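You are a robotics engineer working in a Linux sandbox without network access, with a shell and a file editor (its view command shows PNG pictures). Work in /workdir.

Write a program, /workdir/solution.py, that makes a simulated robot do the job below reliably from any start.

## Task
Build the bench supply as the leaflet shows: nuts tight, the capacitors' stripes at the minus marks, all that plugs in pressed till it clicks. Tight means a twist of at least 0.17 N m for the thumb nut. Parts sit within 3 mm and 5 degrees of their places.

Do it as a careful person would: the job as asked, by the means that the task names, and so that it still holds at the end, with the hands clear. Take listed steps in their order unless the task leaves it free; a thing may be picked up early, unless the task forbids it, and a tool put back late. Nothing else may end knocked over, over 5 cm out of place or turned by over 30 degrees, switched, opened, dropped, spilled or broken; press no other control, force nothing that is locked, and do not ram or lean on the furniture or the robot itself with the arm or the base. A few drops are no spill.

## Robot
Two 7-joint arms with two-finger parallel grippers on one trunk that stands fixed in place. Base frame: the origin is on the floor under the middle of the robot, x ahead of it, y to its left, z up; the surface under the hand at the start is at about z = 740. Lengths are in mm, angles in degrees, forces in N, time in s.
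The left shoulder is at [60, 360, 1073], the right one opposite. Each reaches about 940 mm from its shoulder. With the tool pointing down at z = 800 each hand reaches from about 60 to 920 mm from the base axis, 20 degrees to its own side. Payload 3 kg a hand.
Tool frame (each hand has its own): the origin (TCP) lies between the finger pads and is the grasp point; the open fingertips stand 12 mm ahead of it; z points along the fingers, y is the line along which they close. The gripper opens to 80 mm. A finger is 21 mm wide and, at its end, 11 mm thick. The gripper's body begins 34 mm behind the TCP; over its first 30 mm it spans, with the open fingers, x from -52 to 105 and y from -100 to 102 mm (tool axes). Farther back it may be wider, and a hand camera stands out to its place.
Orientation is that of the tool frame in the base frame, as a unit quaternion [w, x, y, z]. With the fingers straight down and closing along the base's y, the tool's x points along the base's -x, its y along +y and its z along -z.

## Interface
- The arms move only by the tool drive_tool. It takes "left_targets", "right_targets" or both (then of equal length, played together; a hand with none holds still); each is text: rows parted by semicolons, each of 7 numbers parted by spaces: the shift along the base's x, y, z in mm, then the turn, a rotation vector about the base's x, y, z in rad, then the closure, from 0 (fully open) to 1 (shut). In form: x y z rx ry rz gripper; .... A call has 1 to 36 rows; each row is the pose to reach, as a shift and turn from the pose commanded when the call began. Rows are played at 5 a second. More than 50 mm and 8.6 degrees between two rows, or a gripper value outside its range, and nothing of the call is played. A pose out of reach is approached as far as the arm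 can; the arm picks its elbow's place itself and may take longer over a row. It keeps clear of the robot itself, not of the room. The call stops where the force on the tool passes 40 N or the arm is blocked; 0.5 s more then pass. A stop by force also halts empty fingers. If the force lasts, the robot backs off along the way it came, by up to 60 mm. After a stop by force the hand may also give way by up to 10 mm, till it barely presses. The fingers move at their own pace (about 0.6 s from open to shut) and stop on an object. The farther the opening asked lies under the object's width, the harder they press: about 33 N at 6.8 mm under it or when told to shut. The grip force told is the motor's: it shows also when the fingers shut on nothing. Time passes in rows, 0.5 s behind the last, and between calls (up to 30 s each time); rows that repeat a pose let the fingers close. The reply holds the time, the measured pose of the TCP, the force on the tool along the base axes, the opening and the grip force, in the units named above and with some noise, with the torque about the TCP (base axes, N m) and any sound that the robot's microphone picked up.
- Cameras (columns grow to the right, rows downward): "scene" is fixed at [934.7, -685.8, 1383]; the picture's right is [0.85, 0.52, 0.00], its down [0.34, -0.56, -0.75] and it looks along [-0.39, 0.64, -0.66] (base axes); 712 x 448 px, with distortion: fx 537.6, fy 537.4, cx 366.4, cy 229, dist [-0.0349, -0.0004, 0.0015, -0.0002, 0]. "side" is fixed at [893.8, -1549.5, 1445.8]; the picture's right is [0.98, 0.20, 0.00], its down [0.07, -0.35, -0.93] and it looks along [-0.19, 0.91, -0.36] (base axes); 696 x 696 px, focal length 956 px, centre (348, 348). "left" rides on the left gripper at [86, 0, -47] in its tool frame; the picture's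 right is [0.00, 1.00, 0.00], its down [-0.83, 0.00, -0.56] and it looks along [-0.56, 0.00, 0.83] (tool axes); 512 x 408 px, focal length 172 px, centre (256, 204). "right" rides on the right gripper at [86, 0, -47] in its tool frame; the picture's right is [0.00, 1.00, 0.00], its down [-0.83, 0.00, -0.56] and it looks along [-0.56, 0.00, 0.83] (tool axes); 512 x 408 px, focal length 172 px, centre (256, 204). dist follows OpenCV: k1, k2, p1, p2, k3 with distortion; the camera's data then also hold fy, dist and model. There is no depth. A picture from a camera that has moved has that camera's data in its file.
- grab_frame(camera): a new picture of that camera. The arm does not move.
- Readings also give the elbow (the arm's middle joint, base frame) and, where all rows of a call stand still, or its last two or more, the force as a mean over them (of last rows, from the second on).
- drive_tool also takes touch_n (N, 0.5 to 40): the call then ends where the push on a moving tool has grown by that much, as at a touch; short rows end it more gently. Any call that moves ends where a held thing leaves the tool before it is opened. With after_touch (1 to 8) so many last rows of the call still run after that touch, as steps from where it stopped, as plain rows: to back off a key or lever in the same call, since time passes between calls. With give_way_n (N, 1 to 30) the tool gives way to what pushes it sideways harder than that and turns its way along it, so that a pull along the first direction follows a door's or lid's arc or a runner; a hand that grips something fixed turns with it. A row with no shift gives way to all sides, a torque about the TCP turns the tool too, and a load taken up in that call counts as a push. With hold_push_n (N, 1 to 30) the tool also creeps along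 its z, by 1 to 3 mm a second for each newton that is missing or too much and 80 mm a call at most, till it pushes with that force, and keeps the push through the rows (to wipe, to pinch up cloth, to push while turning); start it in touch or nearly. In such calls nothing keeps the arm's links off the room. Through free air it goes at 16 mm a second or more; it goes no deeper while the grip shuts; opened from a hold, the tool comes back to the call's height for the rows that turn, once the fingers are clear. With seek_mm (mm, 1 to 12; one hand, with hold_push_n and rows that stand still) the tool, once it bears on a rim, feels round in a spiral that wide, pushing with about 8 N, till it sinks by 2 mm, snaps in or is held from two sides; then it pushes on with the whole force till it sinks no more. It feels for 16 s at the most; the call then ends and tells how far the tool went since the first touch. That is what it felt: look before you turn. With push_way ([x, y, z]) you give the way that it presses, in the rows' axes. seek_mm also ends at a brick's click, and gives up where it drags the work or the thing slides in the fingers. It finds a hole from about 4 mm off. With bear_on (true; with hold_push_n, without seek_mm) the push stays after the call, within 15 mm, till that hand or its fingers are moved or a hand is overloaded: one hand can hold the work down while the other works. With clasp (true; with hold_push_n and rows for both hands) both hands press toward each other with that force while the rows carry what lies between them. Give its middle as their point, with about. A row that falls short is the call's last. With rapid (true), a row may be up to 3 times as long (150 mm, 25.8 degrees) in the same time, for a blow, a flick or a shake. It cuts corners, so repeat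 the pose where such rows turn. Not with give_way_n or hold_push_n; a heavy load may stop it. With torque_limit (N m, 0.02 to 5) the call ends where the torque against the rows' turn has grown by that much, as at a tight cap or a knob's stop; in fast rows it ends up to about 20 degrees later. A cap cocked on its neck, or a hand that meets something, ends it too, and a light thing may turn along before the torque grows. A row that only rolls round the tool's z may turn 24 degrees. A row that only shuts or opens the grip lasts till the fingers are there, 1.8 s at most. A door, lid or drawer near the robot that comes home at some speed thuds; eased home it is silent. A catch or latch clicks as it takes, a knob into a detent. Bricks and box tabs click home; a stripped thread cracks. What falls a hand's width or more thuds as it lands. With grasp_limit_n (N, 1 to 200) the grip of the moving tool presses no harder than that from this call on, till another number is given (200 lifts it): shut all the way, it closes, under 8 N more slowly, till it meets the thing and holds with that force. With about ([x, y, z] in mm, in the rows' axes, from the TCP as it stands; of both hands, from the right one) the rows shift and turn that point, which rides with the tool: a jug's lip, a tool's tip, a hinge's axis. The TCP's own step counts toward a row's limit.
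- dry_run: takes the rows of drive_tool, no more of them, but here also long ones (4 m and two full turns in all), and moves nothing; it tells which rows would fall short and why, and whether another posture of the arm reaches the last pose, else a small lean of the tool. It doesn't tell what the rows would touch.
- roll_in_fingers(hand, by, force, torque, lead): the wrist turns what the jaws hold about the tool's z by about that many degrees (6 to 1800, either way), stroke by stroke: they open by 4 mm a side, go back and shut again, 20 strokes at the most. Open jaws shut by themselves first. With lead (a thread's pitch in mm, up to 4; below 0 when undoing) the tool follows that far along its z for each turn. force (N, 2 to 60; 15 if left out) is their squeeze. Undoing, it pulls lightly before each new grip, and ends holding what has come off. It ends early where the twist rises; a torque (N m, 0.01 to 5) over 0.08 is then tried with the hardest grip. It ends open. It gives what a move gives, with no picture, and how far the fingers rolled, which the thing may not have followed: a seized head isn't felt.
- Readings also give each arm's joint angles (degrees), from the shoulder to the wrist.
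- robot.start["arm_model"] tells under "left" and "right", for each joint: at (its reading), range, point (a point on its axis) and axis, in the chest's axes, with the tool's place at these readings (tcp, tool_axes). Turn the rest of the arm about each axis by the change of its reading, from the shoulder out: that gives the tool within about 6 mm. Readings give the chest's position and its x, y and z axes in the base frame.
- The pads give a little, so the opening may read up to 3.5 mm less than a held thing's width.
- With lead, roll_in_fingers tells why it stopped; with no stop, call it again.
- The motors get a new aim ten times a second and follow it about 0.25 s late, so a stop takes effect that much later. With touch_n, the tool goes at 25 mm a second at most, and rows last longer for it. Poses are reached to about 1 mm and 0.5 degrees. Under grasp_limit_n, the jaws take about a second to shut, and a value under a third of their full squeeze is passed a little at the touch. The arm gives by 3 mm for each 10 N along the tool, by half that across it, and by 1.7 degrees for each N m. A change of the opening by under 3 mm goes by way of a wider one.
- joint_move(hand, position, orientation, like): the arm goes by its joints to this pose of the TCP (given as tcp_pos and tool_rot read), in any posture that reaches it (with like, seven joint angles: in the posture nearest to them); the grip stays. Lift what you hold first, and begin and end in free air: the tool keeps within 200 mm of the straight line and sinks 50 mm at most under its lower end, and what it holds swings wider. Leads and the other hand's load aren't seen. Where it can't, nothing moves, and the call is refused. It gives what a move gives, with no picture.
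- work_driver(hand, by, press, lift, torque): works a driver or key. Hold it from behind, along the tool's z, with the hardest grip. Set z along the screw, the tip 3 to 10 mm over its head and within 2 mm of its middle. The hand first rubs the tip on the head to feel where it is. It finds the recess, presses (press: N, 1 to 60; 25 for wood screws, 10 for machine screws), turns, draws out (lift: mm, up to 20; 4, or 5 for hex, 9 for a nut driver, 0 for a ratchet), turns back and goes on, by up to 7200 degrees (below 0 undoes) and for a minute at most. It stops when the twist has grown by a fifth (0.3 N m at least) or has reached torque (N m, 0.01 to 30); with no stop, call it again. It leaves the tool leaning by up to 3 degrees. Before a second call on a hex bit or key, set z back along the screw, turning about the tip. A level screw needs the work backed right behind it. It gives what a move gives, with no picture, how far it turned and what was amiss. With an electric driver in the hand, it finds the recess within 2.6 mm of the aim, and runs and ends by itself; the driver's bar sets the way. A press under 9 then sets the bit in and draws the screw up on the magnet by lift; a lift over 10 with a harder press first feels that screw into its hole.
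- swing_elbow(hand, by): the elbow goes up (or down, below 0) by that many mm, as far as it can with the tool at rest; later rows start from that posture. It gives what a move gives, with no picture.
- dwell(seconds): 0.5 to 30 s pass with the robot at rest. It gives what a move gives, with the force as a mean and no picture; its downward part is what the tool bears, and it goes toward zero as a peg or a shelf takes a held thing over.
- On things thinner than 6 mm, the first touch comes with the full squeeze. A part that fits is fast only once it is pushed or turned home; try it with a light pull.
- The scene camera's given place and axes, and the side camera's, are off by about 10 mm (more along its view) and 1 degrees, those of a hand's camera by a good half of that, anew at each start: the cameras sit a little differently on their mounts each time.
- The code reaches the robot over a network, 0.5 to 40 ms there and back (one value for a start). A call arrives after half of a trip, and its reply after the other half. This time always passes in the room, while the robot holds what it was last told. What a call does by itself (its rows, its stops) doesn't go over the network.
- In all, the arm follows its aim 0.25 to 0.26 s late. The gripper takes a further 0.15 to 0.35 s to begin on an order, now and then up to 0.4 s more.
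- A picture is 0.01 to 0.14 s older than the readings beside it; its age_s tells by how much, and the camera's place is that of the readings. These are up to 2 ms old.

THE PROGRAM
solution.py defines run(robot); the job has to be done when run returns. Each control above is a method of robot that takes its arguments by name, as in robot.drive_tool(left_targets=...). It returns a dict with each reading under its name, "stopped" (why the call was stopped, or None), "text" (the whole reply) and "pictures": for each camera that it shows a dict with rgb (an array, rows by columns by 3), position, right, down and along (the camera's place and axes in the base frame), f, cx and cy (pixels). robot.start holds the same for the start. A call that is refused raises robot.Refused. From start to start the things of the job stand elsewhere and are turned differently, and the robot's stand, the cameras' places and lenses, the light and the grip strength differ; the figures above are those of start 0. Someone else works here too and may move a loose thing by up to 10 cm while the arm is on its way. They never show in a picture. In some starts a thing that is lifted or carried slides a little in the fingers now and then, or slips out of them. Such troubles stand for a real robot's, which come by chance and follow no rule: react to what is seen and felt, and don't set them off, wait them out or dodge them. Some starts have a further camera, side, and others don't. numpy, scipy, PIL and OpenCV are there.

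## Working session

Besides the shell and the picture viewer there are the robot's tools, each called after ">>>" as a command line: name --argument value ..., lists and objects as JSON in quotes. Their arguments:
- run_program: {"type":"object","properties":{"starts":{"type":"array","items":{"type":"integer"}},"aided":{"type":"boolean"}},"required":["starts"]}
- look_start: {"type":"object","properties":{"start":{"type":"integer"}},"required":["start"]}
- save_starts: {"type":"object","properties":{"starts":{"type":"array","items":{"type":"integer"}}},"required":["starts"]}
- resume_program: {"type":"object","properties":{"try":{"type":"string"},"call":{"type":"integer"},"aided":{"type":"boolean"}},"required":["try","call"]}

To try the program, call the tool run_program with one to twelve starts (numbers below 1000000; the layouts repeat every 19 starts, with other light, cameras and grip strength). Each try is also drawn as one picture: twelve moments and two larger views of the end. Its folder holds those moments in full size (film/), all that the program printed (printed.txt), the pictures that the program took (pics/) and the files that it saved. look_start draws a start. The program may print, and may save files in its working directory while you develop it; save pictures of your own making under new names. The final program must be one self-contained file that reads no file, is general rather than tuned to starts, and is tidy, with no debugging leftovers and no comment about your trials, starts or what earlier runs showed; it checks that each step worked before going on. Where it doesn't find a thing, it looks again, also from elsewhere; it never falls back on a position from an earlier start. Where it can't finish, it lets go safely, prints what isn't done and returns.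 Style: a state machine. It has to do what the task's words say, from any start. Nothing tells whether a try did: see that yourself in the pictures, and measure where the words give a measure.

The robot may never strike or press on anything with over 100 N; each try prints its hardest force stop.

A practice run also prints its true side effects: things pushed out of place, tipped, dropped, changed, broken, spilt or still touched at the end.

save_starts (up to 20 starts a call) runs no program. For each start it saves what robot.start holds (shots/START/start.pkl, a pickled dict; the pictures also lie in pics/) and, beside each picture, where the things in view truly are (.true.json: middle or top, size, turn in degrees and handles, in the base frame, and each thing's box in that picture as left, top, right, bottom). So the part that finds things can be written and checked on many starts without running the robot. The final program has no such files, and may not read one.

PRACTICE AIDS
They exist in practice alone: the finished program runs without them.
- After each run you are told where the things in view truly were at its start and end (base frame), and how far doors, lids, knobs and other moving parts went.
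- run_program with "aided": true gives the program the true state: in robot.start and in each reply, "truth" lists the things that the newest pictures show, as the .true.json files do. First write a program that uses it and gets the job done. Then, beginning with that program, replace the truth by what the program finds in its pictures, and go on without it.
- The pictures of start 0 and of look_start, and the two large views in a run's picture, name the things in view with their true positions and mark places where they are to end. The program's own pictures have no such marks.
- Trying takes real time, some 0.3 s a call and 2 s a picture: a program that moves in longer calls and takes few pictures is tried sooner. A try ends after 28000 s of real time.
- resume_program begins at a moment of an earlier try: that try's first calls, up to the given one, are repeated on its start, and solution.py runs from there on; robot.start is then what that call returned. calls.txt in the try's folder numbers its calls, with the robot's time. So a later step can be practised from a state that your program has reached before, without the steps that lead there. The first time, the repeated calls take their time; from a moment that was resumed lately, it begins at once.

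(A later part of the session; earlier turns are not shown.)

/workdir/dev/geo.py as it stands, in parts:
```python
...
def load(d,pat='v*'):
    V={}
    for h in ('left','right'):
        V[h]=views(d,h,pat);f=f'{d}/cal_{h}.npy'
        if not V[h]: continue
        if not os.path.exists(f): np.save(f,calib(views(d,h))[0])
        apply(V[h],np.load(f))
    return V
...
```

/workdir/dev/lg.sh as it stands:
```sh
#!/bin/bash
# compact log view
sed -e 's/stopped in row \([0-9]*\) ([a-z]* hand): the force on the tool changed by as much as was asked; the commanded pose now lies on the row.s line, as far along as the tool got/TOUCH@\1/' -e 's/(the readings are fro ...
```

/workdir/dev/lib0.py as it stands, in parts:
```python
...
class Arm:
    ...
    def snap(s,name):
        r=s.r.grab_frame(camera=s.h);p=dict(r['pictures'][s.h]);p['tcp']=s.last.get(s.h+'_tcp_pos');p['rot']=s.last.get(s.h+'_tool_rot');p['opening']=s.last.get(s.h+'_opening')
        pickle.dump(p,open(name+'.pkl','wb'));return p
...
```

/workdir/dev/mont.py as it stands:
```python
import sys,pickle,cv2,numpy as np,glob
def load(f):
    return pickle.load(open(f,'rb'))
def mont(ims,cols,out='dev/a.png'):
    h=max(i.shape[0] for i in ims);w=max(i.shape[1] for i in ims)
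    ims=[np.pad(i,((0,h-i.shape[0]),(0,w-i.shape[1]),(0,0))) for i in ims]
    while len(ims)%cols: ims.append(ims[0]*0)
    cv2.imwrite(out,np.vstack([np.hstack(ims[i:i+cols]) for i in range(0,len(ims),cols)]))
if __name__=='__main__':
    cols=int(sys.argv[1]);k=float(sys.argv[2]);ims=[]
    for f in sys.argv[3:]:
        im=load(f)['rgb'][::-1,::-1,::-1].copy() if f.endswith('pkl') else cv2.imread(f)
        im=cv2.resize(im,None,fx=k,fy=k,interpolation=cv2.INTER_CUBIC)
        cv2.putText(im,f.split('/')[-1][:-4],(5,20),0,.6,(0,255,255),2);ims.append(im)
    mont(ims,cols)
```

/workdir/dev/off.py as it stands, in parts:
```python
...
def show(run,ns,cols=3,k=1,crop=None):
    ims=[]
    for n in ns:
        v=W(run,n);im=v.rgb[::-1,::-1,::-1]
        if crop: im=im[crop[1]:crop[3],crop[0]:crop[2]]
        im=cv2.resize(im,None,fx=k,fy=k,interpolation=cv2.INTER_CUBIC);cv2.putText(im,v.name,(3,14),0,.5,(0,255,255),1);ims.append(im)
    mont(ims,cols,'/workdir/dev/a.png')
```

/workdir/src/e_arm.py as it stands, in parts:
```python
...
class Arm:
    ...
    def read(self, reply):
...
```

```bash
cd /workdir; dev/lg.sh runs/013_start1/log.txt | sed -n '1,/SAVED nuts/p' | grep  'tighten\|down\|seek\|placed\|REFUSED\|stroke\|torque_limit: 0.[1-9][0-9]\|torque_limit: 0.[2-9]\|roll\|stopped\|n=5 last=.0.0, 0.0, 0.0\|refit chassis' | grep -v 'touch_n' | sed -e 's/stopped in row/STOP@/' -e 's/drive l n=[0-9]* last=[^]]*]//' -e 's/the commanded pose.*//' | cut -c1-230  | head -90
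```

```text
refit chassis [598.4 -61.7 -0.0 | yaw -41.5 tilt 0.0] -> [599.8 -61.6 0.0 | yaw -41.6 tilt 0.0] 0.79
down 4 err [ 0.6 -0.3 31.6] [ 0.1 -0.1  0.1]
down 10 err [-0.1  0.1 -0.1] [ 0.2 -0.2  0.1]
placed spacer [ 0.1 -0.6 -1.3] 1.0
refit chassis [599.8 -61.6 0.0 | yaw -41.6 tilt 0.0] -> [598.8 -61.7 0.0 | yaw -41.3 tilt 0.0] 0.78
down 4 err [-0.6 -0.   0.1] [ 0.1 -0.  -0. ]
placed spacer [-0.4  1.2 -1.1] 0.93
refit chassis [598.8 -61.7 0.0 | yaw -41.3 tilt 0.0] -> [598.1 -62.1 0.0 | yaw -41.2 tilt 0.0] 0.82
down 8 err [0.3 0.3 0.4] [-0.2  0.1  0.3]
placed transformer [ 1.8 -0.2  0.7] 0.82
refit chassis [598.1 -62.1 0.0 | yaw -41.2 tilt 0.0] -> [599.2 -63.4 -0.0 | yaw -41.5 tilt 0.0] 0.87
down 4 err [-0.3  0.8 27.1] [ 0.   0.6 -0.1]
down 10 err [-0.2  0.8  0.2] [-0.  -0.4  0.5]
placed clamp disc [ 0.2 -0.5  0.2] 0.9
   #95 t=194   -> 504.8 227.0 67.9 F[0.4, -0.2, 0.4] M[-0.01, 0.0, -0.01] op 0.0 g 33 STOP@ 2 (left hand): the held thing left the tool; 
refit chassis [599.2 -63.4 -0.0 | yaw -41.5 tilt 0.0] -> [598.5 -61.8 -0.0 | yaw -41.5 tilt 0.0] 0.81
down 4 err [-0.   0.8 -1.7] [-0.1 -0.1 -0. ]
placed board [-0.7  1.8 -1.3] 0.12
refit chassis [598.5 -61.8 -0.0 | yaw -41.5 tilt 0.0] -> [599.5 -62.5 -0.0 | yaw -41.4 tilt 0.0] 0.88
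down 4 err [-0.6 -0.   5.8] [-0. -0. -0.]
stroke err [-0.4  0.1  5.3] [-0.1 -0.1 92.5]
stroke err [-1.3 -0.2  4.7] [ 0.5 -0.1 91.5]
stroke err [-1.5 -0.1  3.3] [ 0.3  0.4 91.6]
stroke err [-1.   0.   3.3] [-0.1 -0.1 93.2]
stroke err [-1.7 -0.1  2.6] [ 0.3  0.1 92.2]
stroke err [-1.3 -0.3  2.5] [ 0.3  0.6 92.4]
stroke err [-1.  -0.5  1.3] [-0.   0.3 92.6]
stroke err [-0.8 -0.5 -0.2] [ 0.1 -0.5 92.4]
   #158 t=307  {torque_limit: 0.1} -> 556.1 33.3 73.7 F[-0.4, -1.2, 0.6] M[-0.07, 0.0, 0.08] op 23.0 g 9 STOP@ 3 (left hand): the torque grew by the amount asked; 
stroke err [-0.7 -0.6 -0.3] [ -0.   -0.  -33.5]
   #161 t=309  {torque_limit: 0.15} -> 556.1 33.3 73.7 F[-0.2, 0.2, 0.4] M[-0.04, 0.0, -0.01] op 22.0 g 39 STOP@ 2 (left hand): the torque grew by the amount asked; 
tighten 0.15 err [-0.7 -0.6 -0.3] [  0.    0.1 -35. ]
   #162 t=311   -> 556.1 33.3 73.7 F[0.6, -0.6, -0.2] M[0.06, -0.01, 0.02] op 22.0 g 39 
   #163 t=314  {torque_limit: 0.25} -> 556.2 33.4 73.7 F[-1.0, 0.2, 0.3] M[-0.04, 0.0, 0.05] op 22.0 g 39 STOP@ 6 (left hand): the torque grew by the amount asked; 
tighten 0.25 err [-0.6 -0.5 -0.3] [  0.2   0.1 -44.8]
   #164 t=315   -> 556.2 33.4 73.7 F[0.3, -0.2, 0.3] M[0.02, 0.0, 0.02] op 22.0 g 39 
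   #165 t=332 roll_ l n=1 last=[] {by: 360, force: 15, torque: 0.22, lead: 1.0} -> 555.9 32.5 74.0 F[-0.3, -0.2, -0.5] M[0.02, -0.02, 0.01] op 35.8 g 0 fingers rolled: 146.0 / strokes: 3 / stopped: the twist at the wrist rose to t
roll err [-0.2 -1.6 -0. ] [   0.5    0.7 -130.7]
placed thumb nut [ 0.6 -2.6 -2.2] 0.9
refit chassis [599.5 -62.5 -0.0 | yaw -41.4 tilt 0.0] -> [598.4 -63.7 -0.0 | yaw -41.2 tilt 0.0] 0.87
refit chassis [598.4 -63.7 -0.0 | yaw -41.2 tilt 0.0] -> [598.3 -62.8 -0.0 | yaw -41.1 tilt 0.0] 0.91
down 4 err [ 0.4  0.3 15.8] [-0.  -0.   0.1]
down 10 err [-0.4  0.3  6. ] [-0.  -0.   0.1]
stroke err [ 0.9 -0.   5.6] [ 0.   0.3 91.3]
stroke err [-0.1  0.4  5.1] [ 0.2  0.1 91.4]
stroke err [-0.2  0.3  4.3] [ 0.1 -0.2 91.3]
stroke err [-0.4  0.5  3.9] [ 0.5  0.5 91.2]
stroke err [-0.8  0.2  2.5] [ 0.1  0.8 91.2]
stroke err [-0.6  0.3  1.6] [ 0.5  0.1 92.2]
stroke err [ 0.  -0.1  1.3] [ 0.2  0.3 92.4]
stroke err [-0.4  0.8  0.1] [ 0.1 -0.1 92.2]
stroke err [-1.5  0.6 -0.5] [ 0.6  0.6 92.3]
stroke err [-0.7  0.6 -1.4] [-0.1  0.9 92.3]
   #231 t=458  {torque_limit: 0.1} -> 482.8 -18.0 45.0 F[3.1, 2.1, -0.8] M[-0.05, -0.05, -0.06] op 21.6 g 12 STOP@ 11 (left hand): the torque grew by the amount asked; 
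stroke err [ 0.3  1.1 -1.5] [  0.7   0.8 165. ]
   #234 t=460  {torque_limit: 0.15} -> 482.6 -18.2 45.1 F[0.6, 1.9, 1.1] M[0.04, 0.03, -0.11] op 21.1 g 40 STOP@ 3 (left hand): the torque grew by the amount asked; 
tighten 0.15 err [ 0.3  0.8 -1.4] [  0.7   0.6 163.3]
   #235 t=462   -> 482.6 -18.2 45.1 F[0.4, -0.5, -0.3] M[0.05, -0.01, -0.02] op 21.1 g 40 
   #236 t=463  {torque_limit: 0.25} -> 482.6 -18.3 45.1 F[0.0, 0.6, 0.7] M[-0.03, 0.03, -0.04] op 21.1 g 40 STOP@ 4 (left hand): the torque grew by the amount asked; 
tighten 0.25 err [ 0.5  0.7 -1.4] [  0.5   0.7 159. ]
   #237 t=465   -> 482.6 -18.3 45.1 F[-0.2, 1.0, 0.7] M[-0.08, 0.01, 0.0] op 21.1 g 40 
placed thumb nut [ 0. -1. -4.] 0.94
refit chassis [598.3 -62.8 -0.0 | yaw -41.1 tilt 0.0] -> [598.4 -63.6 -0.0 | yaw -41.1 tilt 0.0] 0.88
   #247 t=480   -> 489.1 68.0 42.7 F[-1.6, 1.6, 2.4] M[-0.08, -0.14, -0.02] op 38.2 g 0 stops so far: 1, the hardest at 40 N / STOP@ 2 (left hand): the force on the tool passed its limit at 40 N 
refit chassis [598.4 -63.6 -0.0 | yaw -41.1 tilt 0.0] -> [599.4 -63.1 -0.0 | yaw -41.0 tilt 0.0] 0.87
down 4 err [-0.8 -0.  -3.1] [0.  0.1 0.1]
stroke err [-0.4  0.4 -3. ] [-0.   0.7 91.6]
stroke err [-1.3  0.1 -5.4] [-0.1  0.4 91.5]
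stroke err [ 0.3 -0.4 -4.3] [-0.2  0.2 91.5]
stroke err [-1.   0.7 -6.4] [ 0.1 -0.1 91.7]
stroke err [-0.2 -0.2 -5.9] [-0.4  0.4 92. ]
stroke err [-1.2  1.4 -7.8] [ 0.5  0.2 91.6]
stroke err [-0.8 -0.4 -8.1] [-0.2  0.5 91.6]
stroke err [-0.5  0.8 -9.2] [ 0.1  0.5 91.7]
stroke err [-1.1  0.6 -9.1] [ 0.   0.1 91.7]
stroke err [ 0.  -0.4 -9.3] [-0.4  0.  91.5]
stroke err [  0.    0.9 -10.6] [ 0.2 -0.7 91.2]
stroke err [ -0.9   0.8 -12.4] [-0.3  0.4 91.4]
   #312 t=622  {torque_limit: 0.15} -> 603.6 -122.2 56.7 F[-0.2, -1.3, -0.2] M[0.01, 0.01, 0.01] op 31.9 g 0 stops so far: 1, the hardest at 40 N
tighten 0.15 err [ -1.3   1.1 -11.1] [  0.4   0.4 -33.7]
   #313 t=624   -> 603.5 -122.4 56.7 F[0.8, 0.1, -0.5] M[0.0, 0.01, 0.03] op 31.9 g 0 stops so far: 1, the hardest at 40 N
   #314 t=627  {torque_limit: 0.25} -> 602.7 -123.0 56.5 F[-0.3, 0.1, 0.1] M[0.03, 0.01, 0.0] op 31.9 g 0 stops so far: 1, the hardest at 40 N
tighten 0.25 err [ -1.6   0.1 -11.3] [  0.4   0.5 -63.9]
   #315 t=629   -> 602.5 -123.3 56.6 F[-0.9, 0.5, -0.2] M[0.02, 0.04, 0.0] op 31.9 g 0 stops so far: 1, the hardest at 40 N
   #316 t=632  {torque_limit: 0.35} -> 602.8 -123.3 56.6 F[-0.5, 0.1, 0.1] M[-0.02, 0.01, 0.02] op 31.9 g 0 stops so far: 1, the hardest at 40 N
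tighten 0.35 err [ -1.6   0.2 -11.2] [  0.2   0.8 -93.9]
   #317 t=634   -> 602.8 -123.4 56.6 F[0.4, 0.3, 1.1] M[0.03, 0.0, -0.02] op 31.9 g 0 stops so far: 1, the hardest at 40 N
   #318 t=637  {torque_limit: 0.5} -> 602.7 -122.7 56.4 F[0.2, -0.7, -0.7] M[-0.01, -0.02, 0.02] op 31.9 g 0 stops so far: 1, the hardest at 40 N
tighten 0.5 err [ -2.1   0.7 -11.4] [-1.00e-01  8.00e-01 -1.24e+02]
   #319 t=639   -> 602.8 -122.7 56.6 F[0.2, -0.5, -0.1] M[-0.01, -0.03, 0.0] op 31.9 g 0 stops so far: 1, the hardest at 40 N
```

```bash
cd /workdir && dev/lg.sh runs/013_start1/log.txt | grep -B6 -A1 '#95 ' | cut -c1-200; dev/lg.sh runs/013_start1/log.txt | sed -n '/SAVED rectifier/,$p' | grep -v '^   #.*g [0-9]* \(stops so far: [0-9], the hardest at 4[0-9] N\)\?$' | sed -e 's/stops so far: [0-9], the hardest at 4[0-9] N//' -e 's/stopped in row/STOP@/' -e 's/drive . n=[0-9]* last=[^]]*]//' -e 's/the commanded pose.*//' -e 's/ M\[[^]]*]//' -e 's/ tilt 0.0//g' | cut -c1-210
```

```text
   #90 t=189 drive l n=4 last=[1.0, 0.5, -8.3] {touch_n: 5} -> 506.6 227.0 33.9 F[0.4, 0.1, -0.4] M[0.01, -0.01, 0.03] op 33.6 g 0 TOUCH@4
   #91 t=190 drive l n=4 last=[-0.8, -0.5, -6.4] {touch_n: 5} -> 506.4 226.8 33.9 F[0.7, 0.4, 0.7] M[-0.01, -0.05, -0.03] op 33.6 g 0 TOUCH@3
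at grasp err [-0.6 -0.2 -6.4]
   #92 t=191 drive l n=2 last=[0.0, 0.0, 0.0]  -> 505.4 226.8 34.0 F[0.6, -0.5, 0.2] M[0.0, -0.01, 0.0] op 18.8 g 43 
   #93 t=192 drive l n=2 last=[0.0, 0.0, 0.0]  -> 505.4 226.8 34.0 F[-1.2, -0.7, 0.8] M[-0.01, -0.04, -0.02] op 18.8 g 43 
   #94 t=193 drive l n=3 last=[0.0, 0.0, 10.0]  -> 505.2 226.9 43.9 F[-0.2, 0.3, -0.8] M[0.02, 0.04, 0.01] op 18.8 g 43 
   #95 t=194 drive l n=2 last=[0.0, 0.0, 30.0]  -> 504.8 227.0 67.9 F[0.4, -0.2, 0.4] M[-0.01, 0.0, -0.01] op 0.0 g 33 stopped in row 2 (left hand): the held thing left the tool; the commanded pose is
inhand board [ 0.12 -0.75  0.  ] 0.29 free [ 0.6  -0.49 -0.17] [0.  0.8 0.5] 0.29
SAVED rectifier call 433
refit heat sink [824.1 -265.0 32.0 | yaw -45.5] -> [824.6 -265.6 32.0 | yaw -43.1] 0.76
at grasp err [-0.7 -0.2 -0.5]
inhand heat sink [ 0.45 -0.26  0.  ] 0.67 free [ 0.28 -0.19  0.1 ] [ 0.  -0.3 -0.3] 0.68
inhand heat sink [0.43 0.14 0.  ] 0.72 free [ 0.19  0.17 -0.13] [-0.  -0.4 -1. ] 0.67
refit chassis [598.5 -63.7 -0.0 | yaw -41.1] -> [598.8 -62.6 -0.0 | yaw -41.1] 0.81
above err [-0.6  0.7 11.2] [ 0.3 -0.4 -0.1]
above err [ 0.1 -0.5  8.5] [-0.1 -0.  -0.1]
   #449 t=831  {touch_n: 4} -> 626.5 -27.3 53.9 F[0.4, 1.6, -0.1] op 49.5 g 43 heard: snap /  / TOUCH@8
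down 4 err [-0.  -0.   0.5] [ 0.1  0.1 -0.2]
   #450 t=833  {touch_n: 8} -> 626.5 -27.3 53.9 F[0.1, 0.8, 1.1] op 49.5 g 43  / TOUCH@5
down 8 err [-0.1 -0.   0.5] [ 0.   0.2 -0.1]
   #451 t=835  {touch_n: 14} -> 626.5 -27.3 53.9 F[0.9, 0.1, 1.0] op 49.5 g 43  / TOUCH@7
down 14 err [-0.1 -0.   0.5] [ 0.   0.2 -0.1]
   #452 t=837  {touch_n: 20} -> 626.5 -27.3 53.9 F[-0.1, 0.2, 0.4] op 49.5 g 43  / TOUCH@10
down 20 err [-0.1 -0.1  0.5] [-0.1  0.2 -0.1]
down 28 err [ 0.1 -0.   0.4] [ 0.  -0.1 -0.1]
   #454 t=843  {touch_n: 36} -> 627.1 -28.0 47.6 F[-3.9, -1.9, 0.9] op 49.5 g 43  / STOP@ 12 (right hand): the force on the tool passed its limit at 41 N 
down 36 err [ 1.2 -0.3 -5.8] [-0.1 -0.4 -0.6]
placed heat sink [ 1.8  0.5 -8.3] 0.72
SAVED heat sink call 459
refit fuse carrier [786.3 -227.4 32.0 | yaw -41.5] -> [785.8 -227.6 32.0 | yaw -41.5] 0.92
at grasp err [-0.2 -0.5  0.7]
inhand fuse carrier [ 1.04  0.28 -0.01] 0.81 free [ 0.28 -0.04  0.38] [-0.  1.  0.] 0.9
inhand fuse carrier [ 0.71 -0.07 -0.  ] 0.86 free [0.49 0.05 0.24] [ 0.   0.9 -0. ] 0.9
refit chassis [598.8 -62.6 -0.0 | yaw -41.1] -> [598.6 -62.7 -0.0 | yaw -41.2] 0.82
above err [ 0.3  0.  31. ] [ 0.  -0.1 -0. ]
above err [ 0.4  0.3 28.1] [ 0.  -0.1 -0. ]
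   #475 t=869  {touch_n: 4} -> 596.8 -1.5 75.5 F[-0.2, -0.2, -0.6] op 15.2 g 43  / TOUCH@11
down 4 err [ 0.3 -0.1 18.6] [ 0.  -0.1 -0. ]
   #476 t=872  {touch_n: 8} -> 596.7 -1.4 65.1 F[0.2, 0.2, 0.1] op 15.2 g 43  / TOUCH@15
down 8 err [ 0.2 -0.1  8.2] [ 0.  -0.1 -0. ]
   #477 t=875  {touch_n: 14} -> 596.7 -1.4 56.7 F[-1.0, 0.2, 0.6] op 15.2 g 43 heard: snap /  / TOUCH@13
down 14 err [ 0.2 -0.1 -0.2] [-0.  -0.   0.2]
down 20 err [ 0.2  0.1 -0.2] [-0.2  0.1  0.2]
   #479 t=880  {touch_n: 28} -> 597.3 -1.4 56.0 F[-3.2, -1.0, 4.2] op 15.2 g 43  / STOP@ 11 (right hand): the force on the tool passed its limit at 42 N 
down 28 err [ 0.5  0.3 -0.9] [ 0.2  0.4 -0.3]
down 36 err [ 0.4  0.4 -1.2] [-0.2 -0.1 -0.3]
placed fuse carrier [-0.6  0.4  0.9] 0.83
SAVED fuse carrier call 485
refit fan [901.2 -215.9 -0.0 | yaw -38.8] -> [900.5 -215.3 -0.0 | yaw -39.7] 0.88
at grasp err [-0.1 -0.8  0.1]
inhand fan [ 0.24 -0.54  0.12] 0.72 free [-0.34 -0.09  0.82] [-0.   0.3 -0.7] 0.93
inhand fan [-0.04 -0.37 -0.02] 0.8 free [0.65 0.45 0.6 ] [-0.   1.2 -1.2] 0.98
refit chassis [598.6 -62.7 -0.0 | yaw -41.2] -> [598.6 -62.1 -0.0 | yaw -41.2] 0.75
above err [-0.6 -0.3 17. ] [ 0.1 -0.  -0.4]
above err [ 0.5 -0.2 14.4] [-0.2 -0.2 -0. ]
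   #501 t=912  {touch_n: 4} -> 658.2 -59.6 47.8 F[-0.3, -0.1, 0.4] op 11.1 g 43  / TOUCH@13
down 4 err [ 0.1  0.3 -0.2] [ 0.1  0.2 -0.1]
   #502 t=914  {touch_n: 8} -> 658.2 -59.6 47.8 F[-0.1, -0.6, 0.1] op 11.1 g 43  / TOUCH@5
down 8 err [ 0.1  0.3 -0.2] [ 0.1  0.2 -0.1]
down 14 err [ 0.3  0.3 -0.4] [ 0.  -0.4 -0.2]
down 20 err [ 0.8  0.3 -0.2] [ 0.1 -0.   0.3]
   #505 t=920  {touch_n: 28} -> 659.1 -60.1 47.8 F[-3.1, -0.8, 5.1] op 11.1 g 43  / STOP@ 8 (right hand): the force on the tool passed its limit at 44 N 
down 28 err [ 1.4  0.6 -0.2] [ 0.4 -0.2  0.2]
down 36 err [ 1.4  0.7 -0.4] [ 0.5 -0.3 -0. ]
   #508 t=926   -> 659.0 -60.1 47.8 F[-0.3, -0.7, 0.2] op 21.0 g 0 heard: pop / 
placed fan [ 1.4  0.8 -0.5] 1.0
SAVED fan call 511
refit panel [732.1 30.3 -0.0 | yaw 40.3] -> [732.1 31.0 -0.0 | yaw 39.9] 0.52
at grasp err [-0.1  0.1  0.6]
inhand panel [ 0.2  -0.98 -0.01] 0.71 free [-0.27 -1.02  0.35] [ 0.  -0.5  0.1] 0.74
inhand panel [-0.22 -1.07 -0.  ] 0.7 free [-0.09 -1.07 -0.  ] [ 0.   0.1 -0.2] 0.66
refit chassis [598.6 -62.1 -0.0 | yaw -41.2] -> [598.8 -63.1 -0.0 | yaw -41.1] 0.61
above err [-0.6  1.  12. ] [-0.1  0.2 -0.1]
above err [0.3 0.6 9.9] [ 0.4 -0.3 -0.1]
   #528 t=960  {touch_n: 4} -> 714.7 -83.7 56.8 F[0.6, 0.1, 0.8] op 17.7 g 43  / TOUCH@9
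down 4 err [-0.1  0.3  1.5] [-0.3 -0.2  0.1]
   #529 t=962  {touch_n: 8} -> 715.0 -83.7 55.8 F[0.4, 0.9, -0.8] op 17.7 g 43 heard: snap /  / TOUCH@6
down 8 err [-0.   0.8  0.2] [-0.   0.   0.1]
down 14 err [0.1 0.7 0.2] [-0.1 -0.1  0.1]
   #531 t=966  {touch_n: 20} -> 715.1 -83.9 55.3 F[1.6, 0.6, 0.2] op 17.7 g 44  / TOUCH@10
down 20 err [ 0.4  0.7 -0.2] [-0.  -0.2  0.1]
   #532 t=969  {touch_n: 28} -> 715.7 -84.2 55.1 F[-4.8, 5.5, 18.6] op 17.7 g 43 heard: pop / 
down 28 err [ 1.1  0.9 -0.6] [ 0.1 -0.3  0.1]
down 36 err [ 3.1  1.  -4. ] [ 0.2 -0.5  0.2]
   #536 t=976   -> 713.6 -84.7 40.7 F[0.8, 1.1, 2.4] op 27.9 g 0 heard: snap / 
placed panel [ 4.2  1.1 -4.4] 0.6
SAVED panel call 538
refit meter [862.4 -161.3 0.0 | yaw -22.7] -> [862.6 -160.7 0.0 | yaw -22.8] 0.92
at grasp err [ 0.2 -0.2  1. ]
inhand meter [-0.06  0.06 -0.03] 0.71 free [-1.28 -0.09  0.76] [-0. -0. -0.] 0.81
inhand meter [ 0.46 -0.31  0.21] 0.64 free [-0.31 -0.42  0.99] [-0.   0.4 -0.3] 0.89
refit panel [674.9 -129.5 9.0 | yaw -41.1] -> [673.6 -129.0 9.0 | yaw -41.3] 0.5
above err [ 0.5 -0.3 19.3] [ 0.1 -0.4  0.5]
above err [ 0.2  0.1 17.8] [ 0.2  0.4 -0.2]
   #555 t=1007  {touch_n: 4} -> 696.6 -102.6 80.5 F[-0.5, 0.3, 0.9] op 42.8 g 43  / TOUCH@5
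down 4 err [-0.3  0.3 16.5] [ 0.1  0.4 -0. ]
   #556 t=1013  {hold_push_n: 8, seek_mm: 3, push_way: [0, 0, -1]} -> 699.0 -101.4 67.5 F[-0.6, 0.8, 1.2] op 42.8 g 43 the right tool went since the first touch: [2.3, 1.1, -12.8] /  / STOP@ 3 (right hand): it 
seek err [0.8 3.  3.5] [ 0.3  0.1 -0.2]
   #557 t=1015  {touch_n: 8} -> 698.9 -101.4 67.5 F[0.1, -0.6, 0.7] op 42.8 g 43  / TOUCH@6
down 8 err [0.8 3.  3.5] [ 0.5 -0.  -0.1]
   #558 t=1017  {touch_n: 14} -> 699.2 -101.3 67.5 F[1.5, 0.8, 1.2] op 42.8 g 43  / TOUCH@10
down 14 err [1.  2.8 3.5] [-0.4 -0.  -0.1]
   #559 t=1020  {touch_n: 20} -> 698.9 -101.4 67.5 F[0.2, 0.7, 2.0] op 42.8 g 43  / TOUCH@13
down 20 err [0.8 3.  3.5] [ 0.6 -0.1 -0.1]
down 28 err [0.9 3.1 3.1] [ 0.8 -0.2 -0.1]
   #561 t=1027  {touch_n: 36} -> 699.8 -101.4 67.3 F[-1.8, -0.2, 4.1] op 42.8 g 43  / STOP@ 11 (right hand): the force on the tool passed its limit at 42 N 
down 36 err [1.5 3.6 3.3] [ 0.6 -0.1 -0.1]
placed meter [0.8 3.9 2. ] 1.0
SAVED meter call 566
TRAVEL FAILED time: 1032.9
left_tcp_pos: [350.0, 400.7, 1050.2]
left_tool_rot: [0.0, 0.002, 1.0, 0.0]
left_wrist_force: [-0.5, 0.2, 0.1]
left_moment: [0.01, 0.0, 0.0]
left_opening: 27.9
left_grasp_force: 0.2
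left_joint angles: [-38.5, -53.4, 28.7, 161.8, 24.3, 69.8, -29.6]
left_elbow: [-79.9, 199.4, 1318.3]
right_tcp_pos: [797.0, -71.3, 868.5]
right_tool_rot: [-0.082, 0.917, 0.282, 0.272]
right_wrist_force: [-0.6, -0.6, -0.2]
right_moment: [0.01, -0.04, 0.02]
right_opening: 34.2
right_grasp_force: 0.0
right_joint angles: [60.7, 64.5, -53.5, 83.6, 89.2, 39.1, 118.5]
right_elbow: [267.8, -124.8, 1165.4]
right hand out of reach, approached as far as the arm can: row 5 (row 5: joint 7 at its end (1 is at the shoulder); short by 15.0 mm and 2.0 degrees)
right joints allow a turn about the tools z of: [0.0, -320.0]
chest position: [0.1, 0.1, 1073.0]
chest axes: [[1.0, 0.0, 0.0], [0.0, 1.0, 0.0], [0.0, 0.0, 1.0]]

refit red knob [824.4 -62.1 -0.0 | yaw -60.0] -> [824.5 -63.0 -0.0 | yaw -60.0] 0.72
at grasp err [ 18.7  -3.2 -44.9]
inhand red knob [-0.6   1.65 -0.42] 0.55 free [-1.8   2.06  0.58] [-0.  -5.3 -1.9] 0.55
TRAVEL FAILED time: 1045.8
left_tcp_pos: [350.1, 400.7, 1050.2]
left_tool_rot: [0.0, 0.002, 1.0, 0.0]
left_wrist_force: [0.1, -0.7, 0.0]
left_moment: [-0.03, -0.02, 0.02]
left_opening: 27.9
left_grasp_force: 0.1
left_joint angles: [-38.5, -53.4, 28.7, 161.8, 24.3, 69.8, -29.5]
left_elbow: [-79.8, 200.9, 1320.4]
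right_tcp_pos: [812.8, -65.7, 823.8]
right_tool_rot: [-0.083, 0.917, 0.264, 0.288]
right_wrist_force: [0.3, 0.3, 1.4]
right_moment: [-0.02, 0.01, 0.05]
right_opening: 0.0
right_grasp_force: 33.4
right_joint angles: [54.9, 68.7, -46.4, 76.5, 89.8, 32.7, 119.0]
right_elbow: [291.6, -136.8, 1132.1]
right hand out of reach, approached as far as the arm can: row 1 (row 1: joint 7 at its end (1 is at the shoulder); short by 6.0 mm and 0.0 degrees)
right joints allow a turn about the tools z of: [0.0, -330.0]
chest position: [0.1, 0.1, 1073.0]
chest axes: [[1.0, 0.0, 0.0], [0.0, 1.0, 0.0], [0.0, 0.0, 1.0]]

inhand red knob [2.65 0.24 1.84] 0.68 free [3.73 0.26 0.96] [-0.   1.9 -0.3] 0.67
refit panel [673.6 -129.0 9.0 | yaw -41.3] -> [673.6 -129.0 9.0 | yaw -41.3] 0.0
above err [-0.1 -0.4 13.4] [-0.1  0.1  0.2]
above err [ 0.6  0.9 12.1] [ 0.3 -0.2 -0.4]
down 4 err [ 0.6 -0.3 -2.5] [-0.1  0.1  0.2]
down 8 err [-0.2  0.1 -5.4] [-0.1  0.1  0.2]
down 14 err [-0.2 -0.  -7.7] [-0.2  0.1 -0.5]
down 20 err [-0.4 -0.6 -8.3] [ 0.4 -0.1  0.1]
down 28 err [  0.3   0.5 -11.9] [-0.1  0.1  0.1]
down 36 err [ -0.3  -0.3 -13.4] [-0.1  0.1  0.1]
placed red knob [ -1.3  -3.9 -14.2] 0.65
SAVED red knob call 593
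TRAVEL FAILED time: 1073.3
left_tcp_pos: [350.3, 400.9, 1050.1]
left_tool_rot: [0.0, 0.002, 1.0, 0.0]
left_wrist_force: [0.0, 0.9, -0.1]
left_moment: [-0.02, 0.02, 0.03]
left_opening: 27.9
left_grasp_force: 0.1
left_joint angles: [-38.5, -53.4, 28.6, 161.8, 24.2, 69.7, -29.5]
left_elbow: [-79.8, 200.9, 1320.4]
right_tcp_pos: [831.4, -116.7, 875.3]
right_tool_rot: [-0.079, 0.92, 0.25, 0.291]
right_wrist_force: [0.1, -0.4, 0.2]
right_moment: [-0.01, -0.03, 0.0]
right_opening: 34.1
right_grasp_force: 0.1
right_joint angles: [54.5, 65.5, -52.6, 79.6, 89.7, 38.4, 118.8]
right_elbow: [291.7, -146.2, 1160.0]
right hand out of reach, approached as far as the arm can: row 8 (row 8: joint 7 at its end (1 is at the shoulder); short by 11.0 mm and 0.0 degrees)
right joints allow a turn about the tools z of: [0.0, -320.0]
chest position: [0.3, 0.2, 1073.0]
chest axes: [[1.0, 0.0, -0.0002], [0.0, 1.0, -0.0001], [0.0002, 0.0001, 1.0]]

refit blue knob [893.7 -106.9 -0.0 | yaw -60.0] -> [894.2 -108.7 -0.0 | yaw -60.0] 0.75
at grasp err [ 15.2 -18.7 -99.4]
inhand blue knob [-0.27  0.11 -0.2 ] 0.1 free [ 0.86 -1.27  1.56] [0.  0.4 1. ] 0.23
inhand blue knob [2.44 0.34 1.79] 0.57 free [4.25 0.68 0.09] [-0.   1.9 -0.5] 0.5
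refit panel [673.6 -129.0 9.0 | yaw -41.3] -> [673.9 -130.2 9.0 | yaw -41.2] 0.91
above err [-0.5  0.7 15.5] [ 0.1  0.2 -0.1]
above err [ 1.   0.3 10.5] [ 0.1  0.2 -0.1]
down 4 err [-0.1 -0.6 -1.6] [-0.2 -0.1  0.1]
down 8 err [-0.2 -0.8 -5.7] [-0.3 -0.  -0. ]
down 14 err [ 0.2 -0.1 -6.7] [ 0.1 -0.3  0. ]
down 20 err [-0.7  1.3 -8.9] [0.3 0.3 0.1]
down 28 err [  0.6  -1.3 -11.7] [-0.3 -0.   0.1]
down 36 err [  0.1   0.3 -13.8] [ 0.2 -0.2 -0.4]
placed blue knob [  3.1  -2.3 -13.9] 0.5
SAVED blue knob call 619
```

```bash
cd /workdir && python3 - <<'E'
exec(open('/workdir/dev/off.py').read())
n=len(glob.glob('runs/013_start1/w*.pkl'));print(n)
show('013_start1',[n-1,n],2,1.5)
E
```

```text
103
```

View /workdir/dev/a.png

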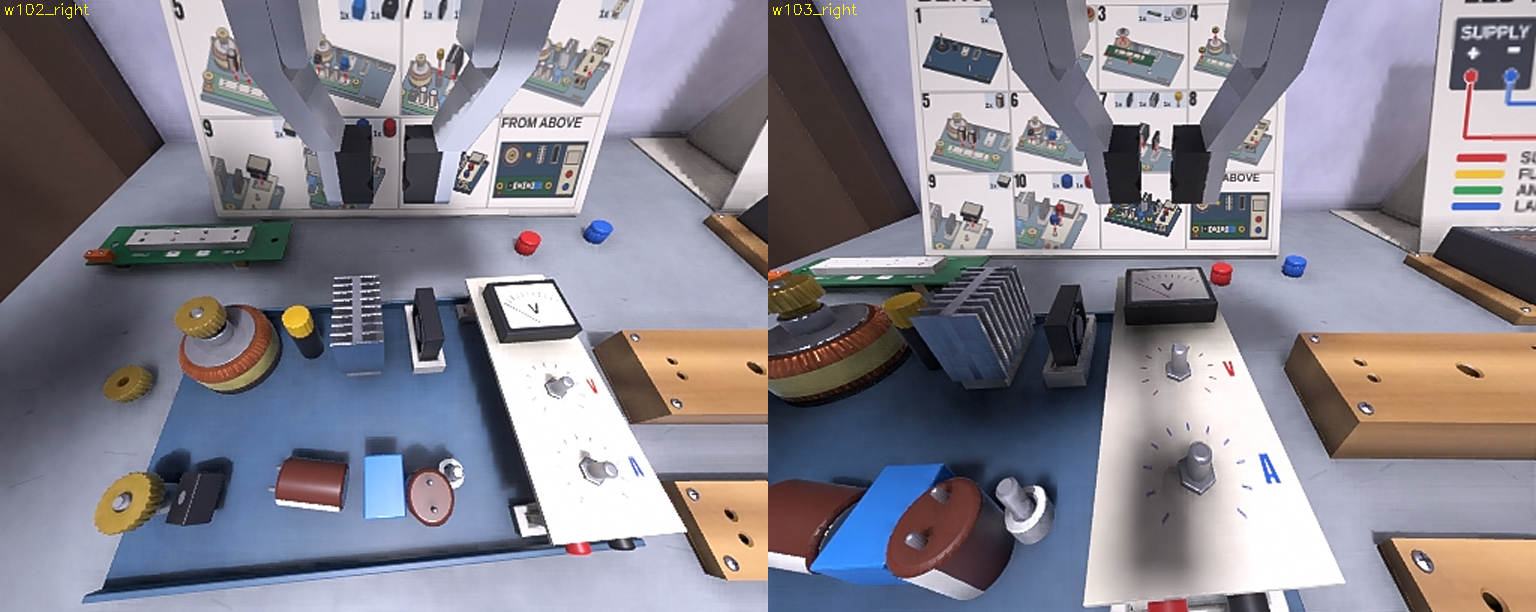

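```bash
cd /workdir
grep -n 'heard' runs/013_start1/log.txt | sed -e 's/last=.*heard/heard/' | cut -c1-90; dev/lg.sh runs/013_start1/log.txt | grep '#50[2-9] ' | cut -c1-210;  grep -c REFUSED runs/013_start1/log.txt; python3 - <<'E'
import pickle
s=pickle.load(open('/workdir/shots/1/start.pkl','rb'))
for h in('left','right'):
    m=s['arm_model'][h];print(h,type(m),m if not isinstance(m,dict) else {k:v for k,v in m.items()})
E
```

```text
638:   #449 t=831 drive r n=8 heard: snap / stops so far: 1, the hardest at 40 N / stopped
683:   #477 t=875 drive r n=16 heard: snap / stops so far: 2, the hardest at 41 N / stoppe
733:   #508 t=926 drive r n=2 heard: pop / stops so far: 4, the hardest at 44 N
764:   #529 t=962 drive l n=7 heard: snap / stops so far: 4, the hardest at 44 N / stopped
770:   #532 t=969 drive l n=12 heard: pop / stops so far: 4, the hardest at 44 N
776:   #536 t=976 drive l n=3 heard: snap / stops so far: 4, the hardest at 44 N
   #502 t=914 drive r n=6 last=[-0.2, 0.0, -5.2] {touch_n: 8} -> 658.2 -59.6 47.8 F[-0.1, -0.6, 0.1] M[-0.01, 0.0, -0.03] op 11.1 g 43 stops so far: 3, the hardest at 42 N / TOUCH@5
   #503 t=916 drive r n=8 last=[-0.2, 0.0, -7.0] {touch_n: 14} -> 658.2 -59.4 47.6 F[-1.2, -0.4, 13.2] M[0.01, 0.04, 0.02] op 11.1 g 43 stops so far: 3, the hardest at 42 N
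   #504 t=918 drive r n=9 last=[-0.2, -0.2, -8.6] {touch_n: 20} -> 658.7 -59.9 47.8 F[-6.1, -2.2, 28.2] M[-0.07, 0.18, 0.05] op 11.0 g 43 stops so far: 3, the hardest at 42 N
   #505 t=920 drive r n=12 last=[-0.7, 0.3, -11.2] {touch_n: 28} -> 659.1 -60.1 47.8 F[-3.1, -0.8, 5.1] M[0.04, 0.01, 0.03] op 11.1 g 43 stops so far: 4, the hardest at 44 N / stopped in row 8 (right hand): the
   #506 t=924 drive r n=14 last=[-1.1, 0.5, -13.6] {touch_n: 36} -> 659.1 -60.1 47.6 F[-6.4, -3.4, 28.3] M[-0.11, 0.14, -0.05] op 11.1 g 43 stops so far: 4, the hardest at 44 N
   #508 t=926 drive r n=2 last=[0.0, 0.0, 0.0]  -> 659.0 -60.1 47.8 F[-0.3, -0.7, 0.2] M[0.01, 0.01, -0.04] op 21.0 g 0 heard: pop / stops so far: 4, the hardest at 44 N
   #509 t=927 drive r n=3 last=[0.0, 0.0, 10.0]  -> 658.5 -59.1 43.9 F[1.3, -1.0, -0.1] M[0.0, 0.01, 0.06] op 21.0 g 0 stops so far: 4, the hardest at 44 N
0
left <class 'dict'> {'at': [9.27, -11.47, 6.22, 144.23, 1.68, 47.18, 14.22], 'range': [[-164.0, 164.0], [-99.0, 99.0], [-164.0, 164.0], [6.0, 174.0], [-164.0, 164.0], [-33.0, 179.0], [-209.0, 119.0]], 'point': [[60.0, 360.0, 0.0], [60.0, 360.0, 0.0], [-2.0, 370.1, 309.7], [75.9, 348.4, 326.0], [402.7, 263.0, 125.5], [402.7, 263.0, 125.5], [488.0, 241.4, 18.5]], 'axis': [[0.0, 0.0, -1.0], [0.1611, 0.9869, 0.0], [0.1962, -0.032, -0.98], [0.2649, 0.964, 0.0215], [-0.7111, 0.1802, 0.6796], [0.2457, 0.9694, 0.0], [-0.0001, 0.0, 1.0]], 'slides': [False, False, False, False, False, False, False], 'tcp': [488.0, 241.4, -81.5], 'tool_axes': [[-1.0, 0.0001, -0.0001], [0.0001, 1.0, 0.0], [0.0001, 0.0, -1.0]]}
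right <class 'dict'> {'at': [12.79, -12.93, 6.95, 136.98, 1.88, 55.87, 18.5], 'range': [[-164.0, 164.0], [-99.0, 99.0], [-164.0, 164.0], [6.0, 174.0], [-164.0, 164.0], [-33.0, 179.0], [-209.0, 119.0]], 'point': [[60.0, -360.0, 0.0], [60.0, -360.0, 0.0], [-8.9, -375.6, 308.0], [66.7, -348.3, 326.3], [411.1, -230.1, 179.1], [411.1, -230.1, 179.1], [494.6, -202.2, 72.1]], 'axis': [[0.0, 0.0, 1.0], [-0.2213, 0.9752, 0.0], [-0.2182, -0.0495, 0.9747], [-0.3347, 0.942, -0.0271], [0.785, 0.2628, -0.5611], [-0.3173, 0.9483, 0.0002], [0.0, 0.0002, -1.0]], 'slides': [False, False, False, False, False, False, False], 'tcp': [494.6, -202.1, -27.9], 'tool_axes': [[-1.0, 0.0, 0.0], [0.0, 1.0, 0.0002], [0.0, 0.0002, -1.0]]}
```

```bash
cd /workdir && ls runs/003_start0 runs/004_start0 runs/002_start1 | tr '\n' ' '; python3 dev/mont.py 6 .3 runs/003_start0/*.pkl
```

```text
runs/002_start1: pics  runs/003_start0: calls.txt film film.png leaf_160_140.pkl leaf_160_220.pkl leaf_160_70.pkl leaf_265_140.pkl leaf_265_220.pkl leaf_265_70.pkl leaf_370_140.pkl leaf_370_220.pkl leaf_370_70.pkl leaf_55_140.pkl leaf_55_220.pkl leaf_55_70.pkl pics printed.txt solution.py  runs/004_start0: calls.txt film film.png half_left.pkl half_right.pkl open_left.pkl open_right.pkl pics printed.txt shut_left.pkl shut_right.pkl solution.py v01_left.pkl v02_left.pkl v03_left.pkl v04_left.pkl v05_left.pkl v06_left.pkl v07_left.pkl v08_left.pkl v09_left.pkl v10_left.pkl v11_left.pkl v12_left.pkl v13_left.pkl v14_left.pkl v15_left.pkl v16_left.pkl v17_left.pkl v18_left.pkl v19_left.pkl v20_left.pkl v21_left.pkl v22_left.pkl v23_right.pkl v24_right.pkl v25_right.pkl v26_right.pkl v27_right.pkl v28_right.pkl v29_right.pkl v30_right.pkl v31_right.pkl v32_right.pkl v33_right.pkl v34_right.pkl v35_right.pkl v36_right.pkl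 v37_right.pkl v38_right.pkl v39_right.pkl v40_right.pkl 
```

View /workdir/dev/a.png

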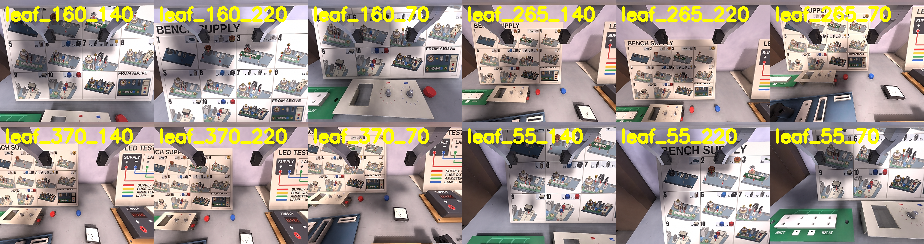

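```bash
cd /workdir && python3 - <<'E'
import sys;sys.path.insert(0,'dev')
from mont import *
a=load('runs/003_start0/leaf_160_220.pkl')['rgb'][::-1,::-1,::-1][140:408,150:500]
b=load('runs/003_start0/leaf_160_140.pkl')['rgb'][::-1,::-1,::-1][60:328,150:500]
mont([cv2.resize(i,None,fx=2.6,fy=2.6,interpolation=cv2.INTER_LANCZOS4) for i in(a,b)],2)
E
```

```text
(no output)
```

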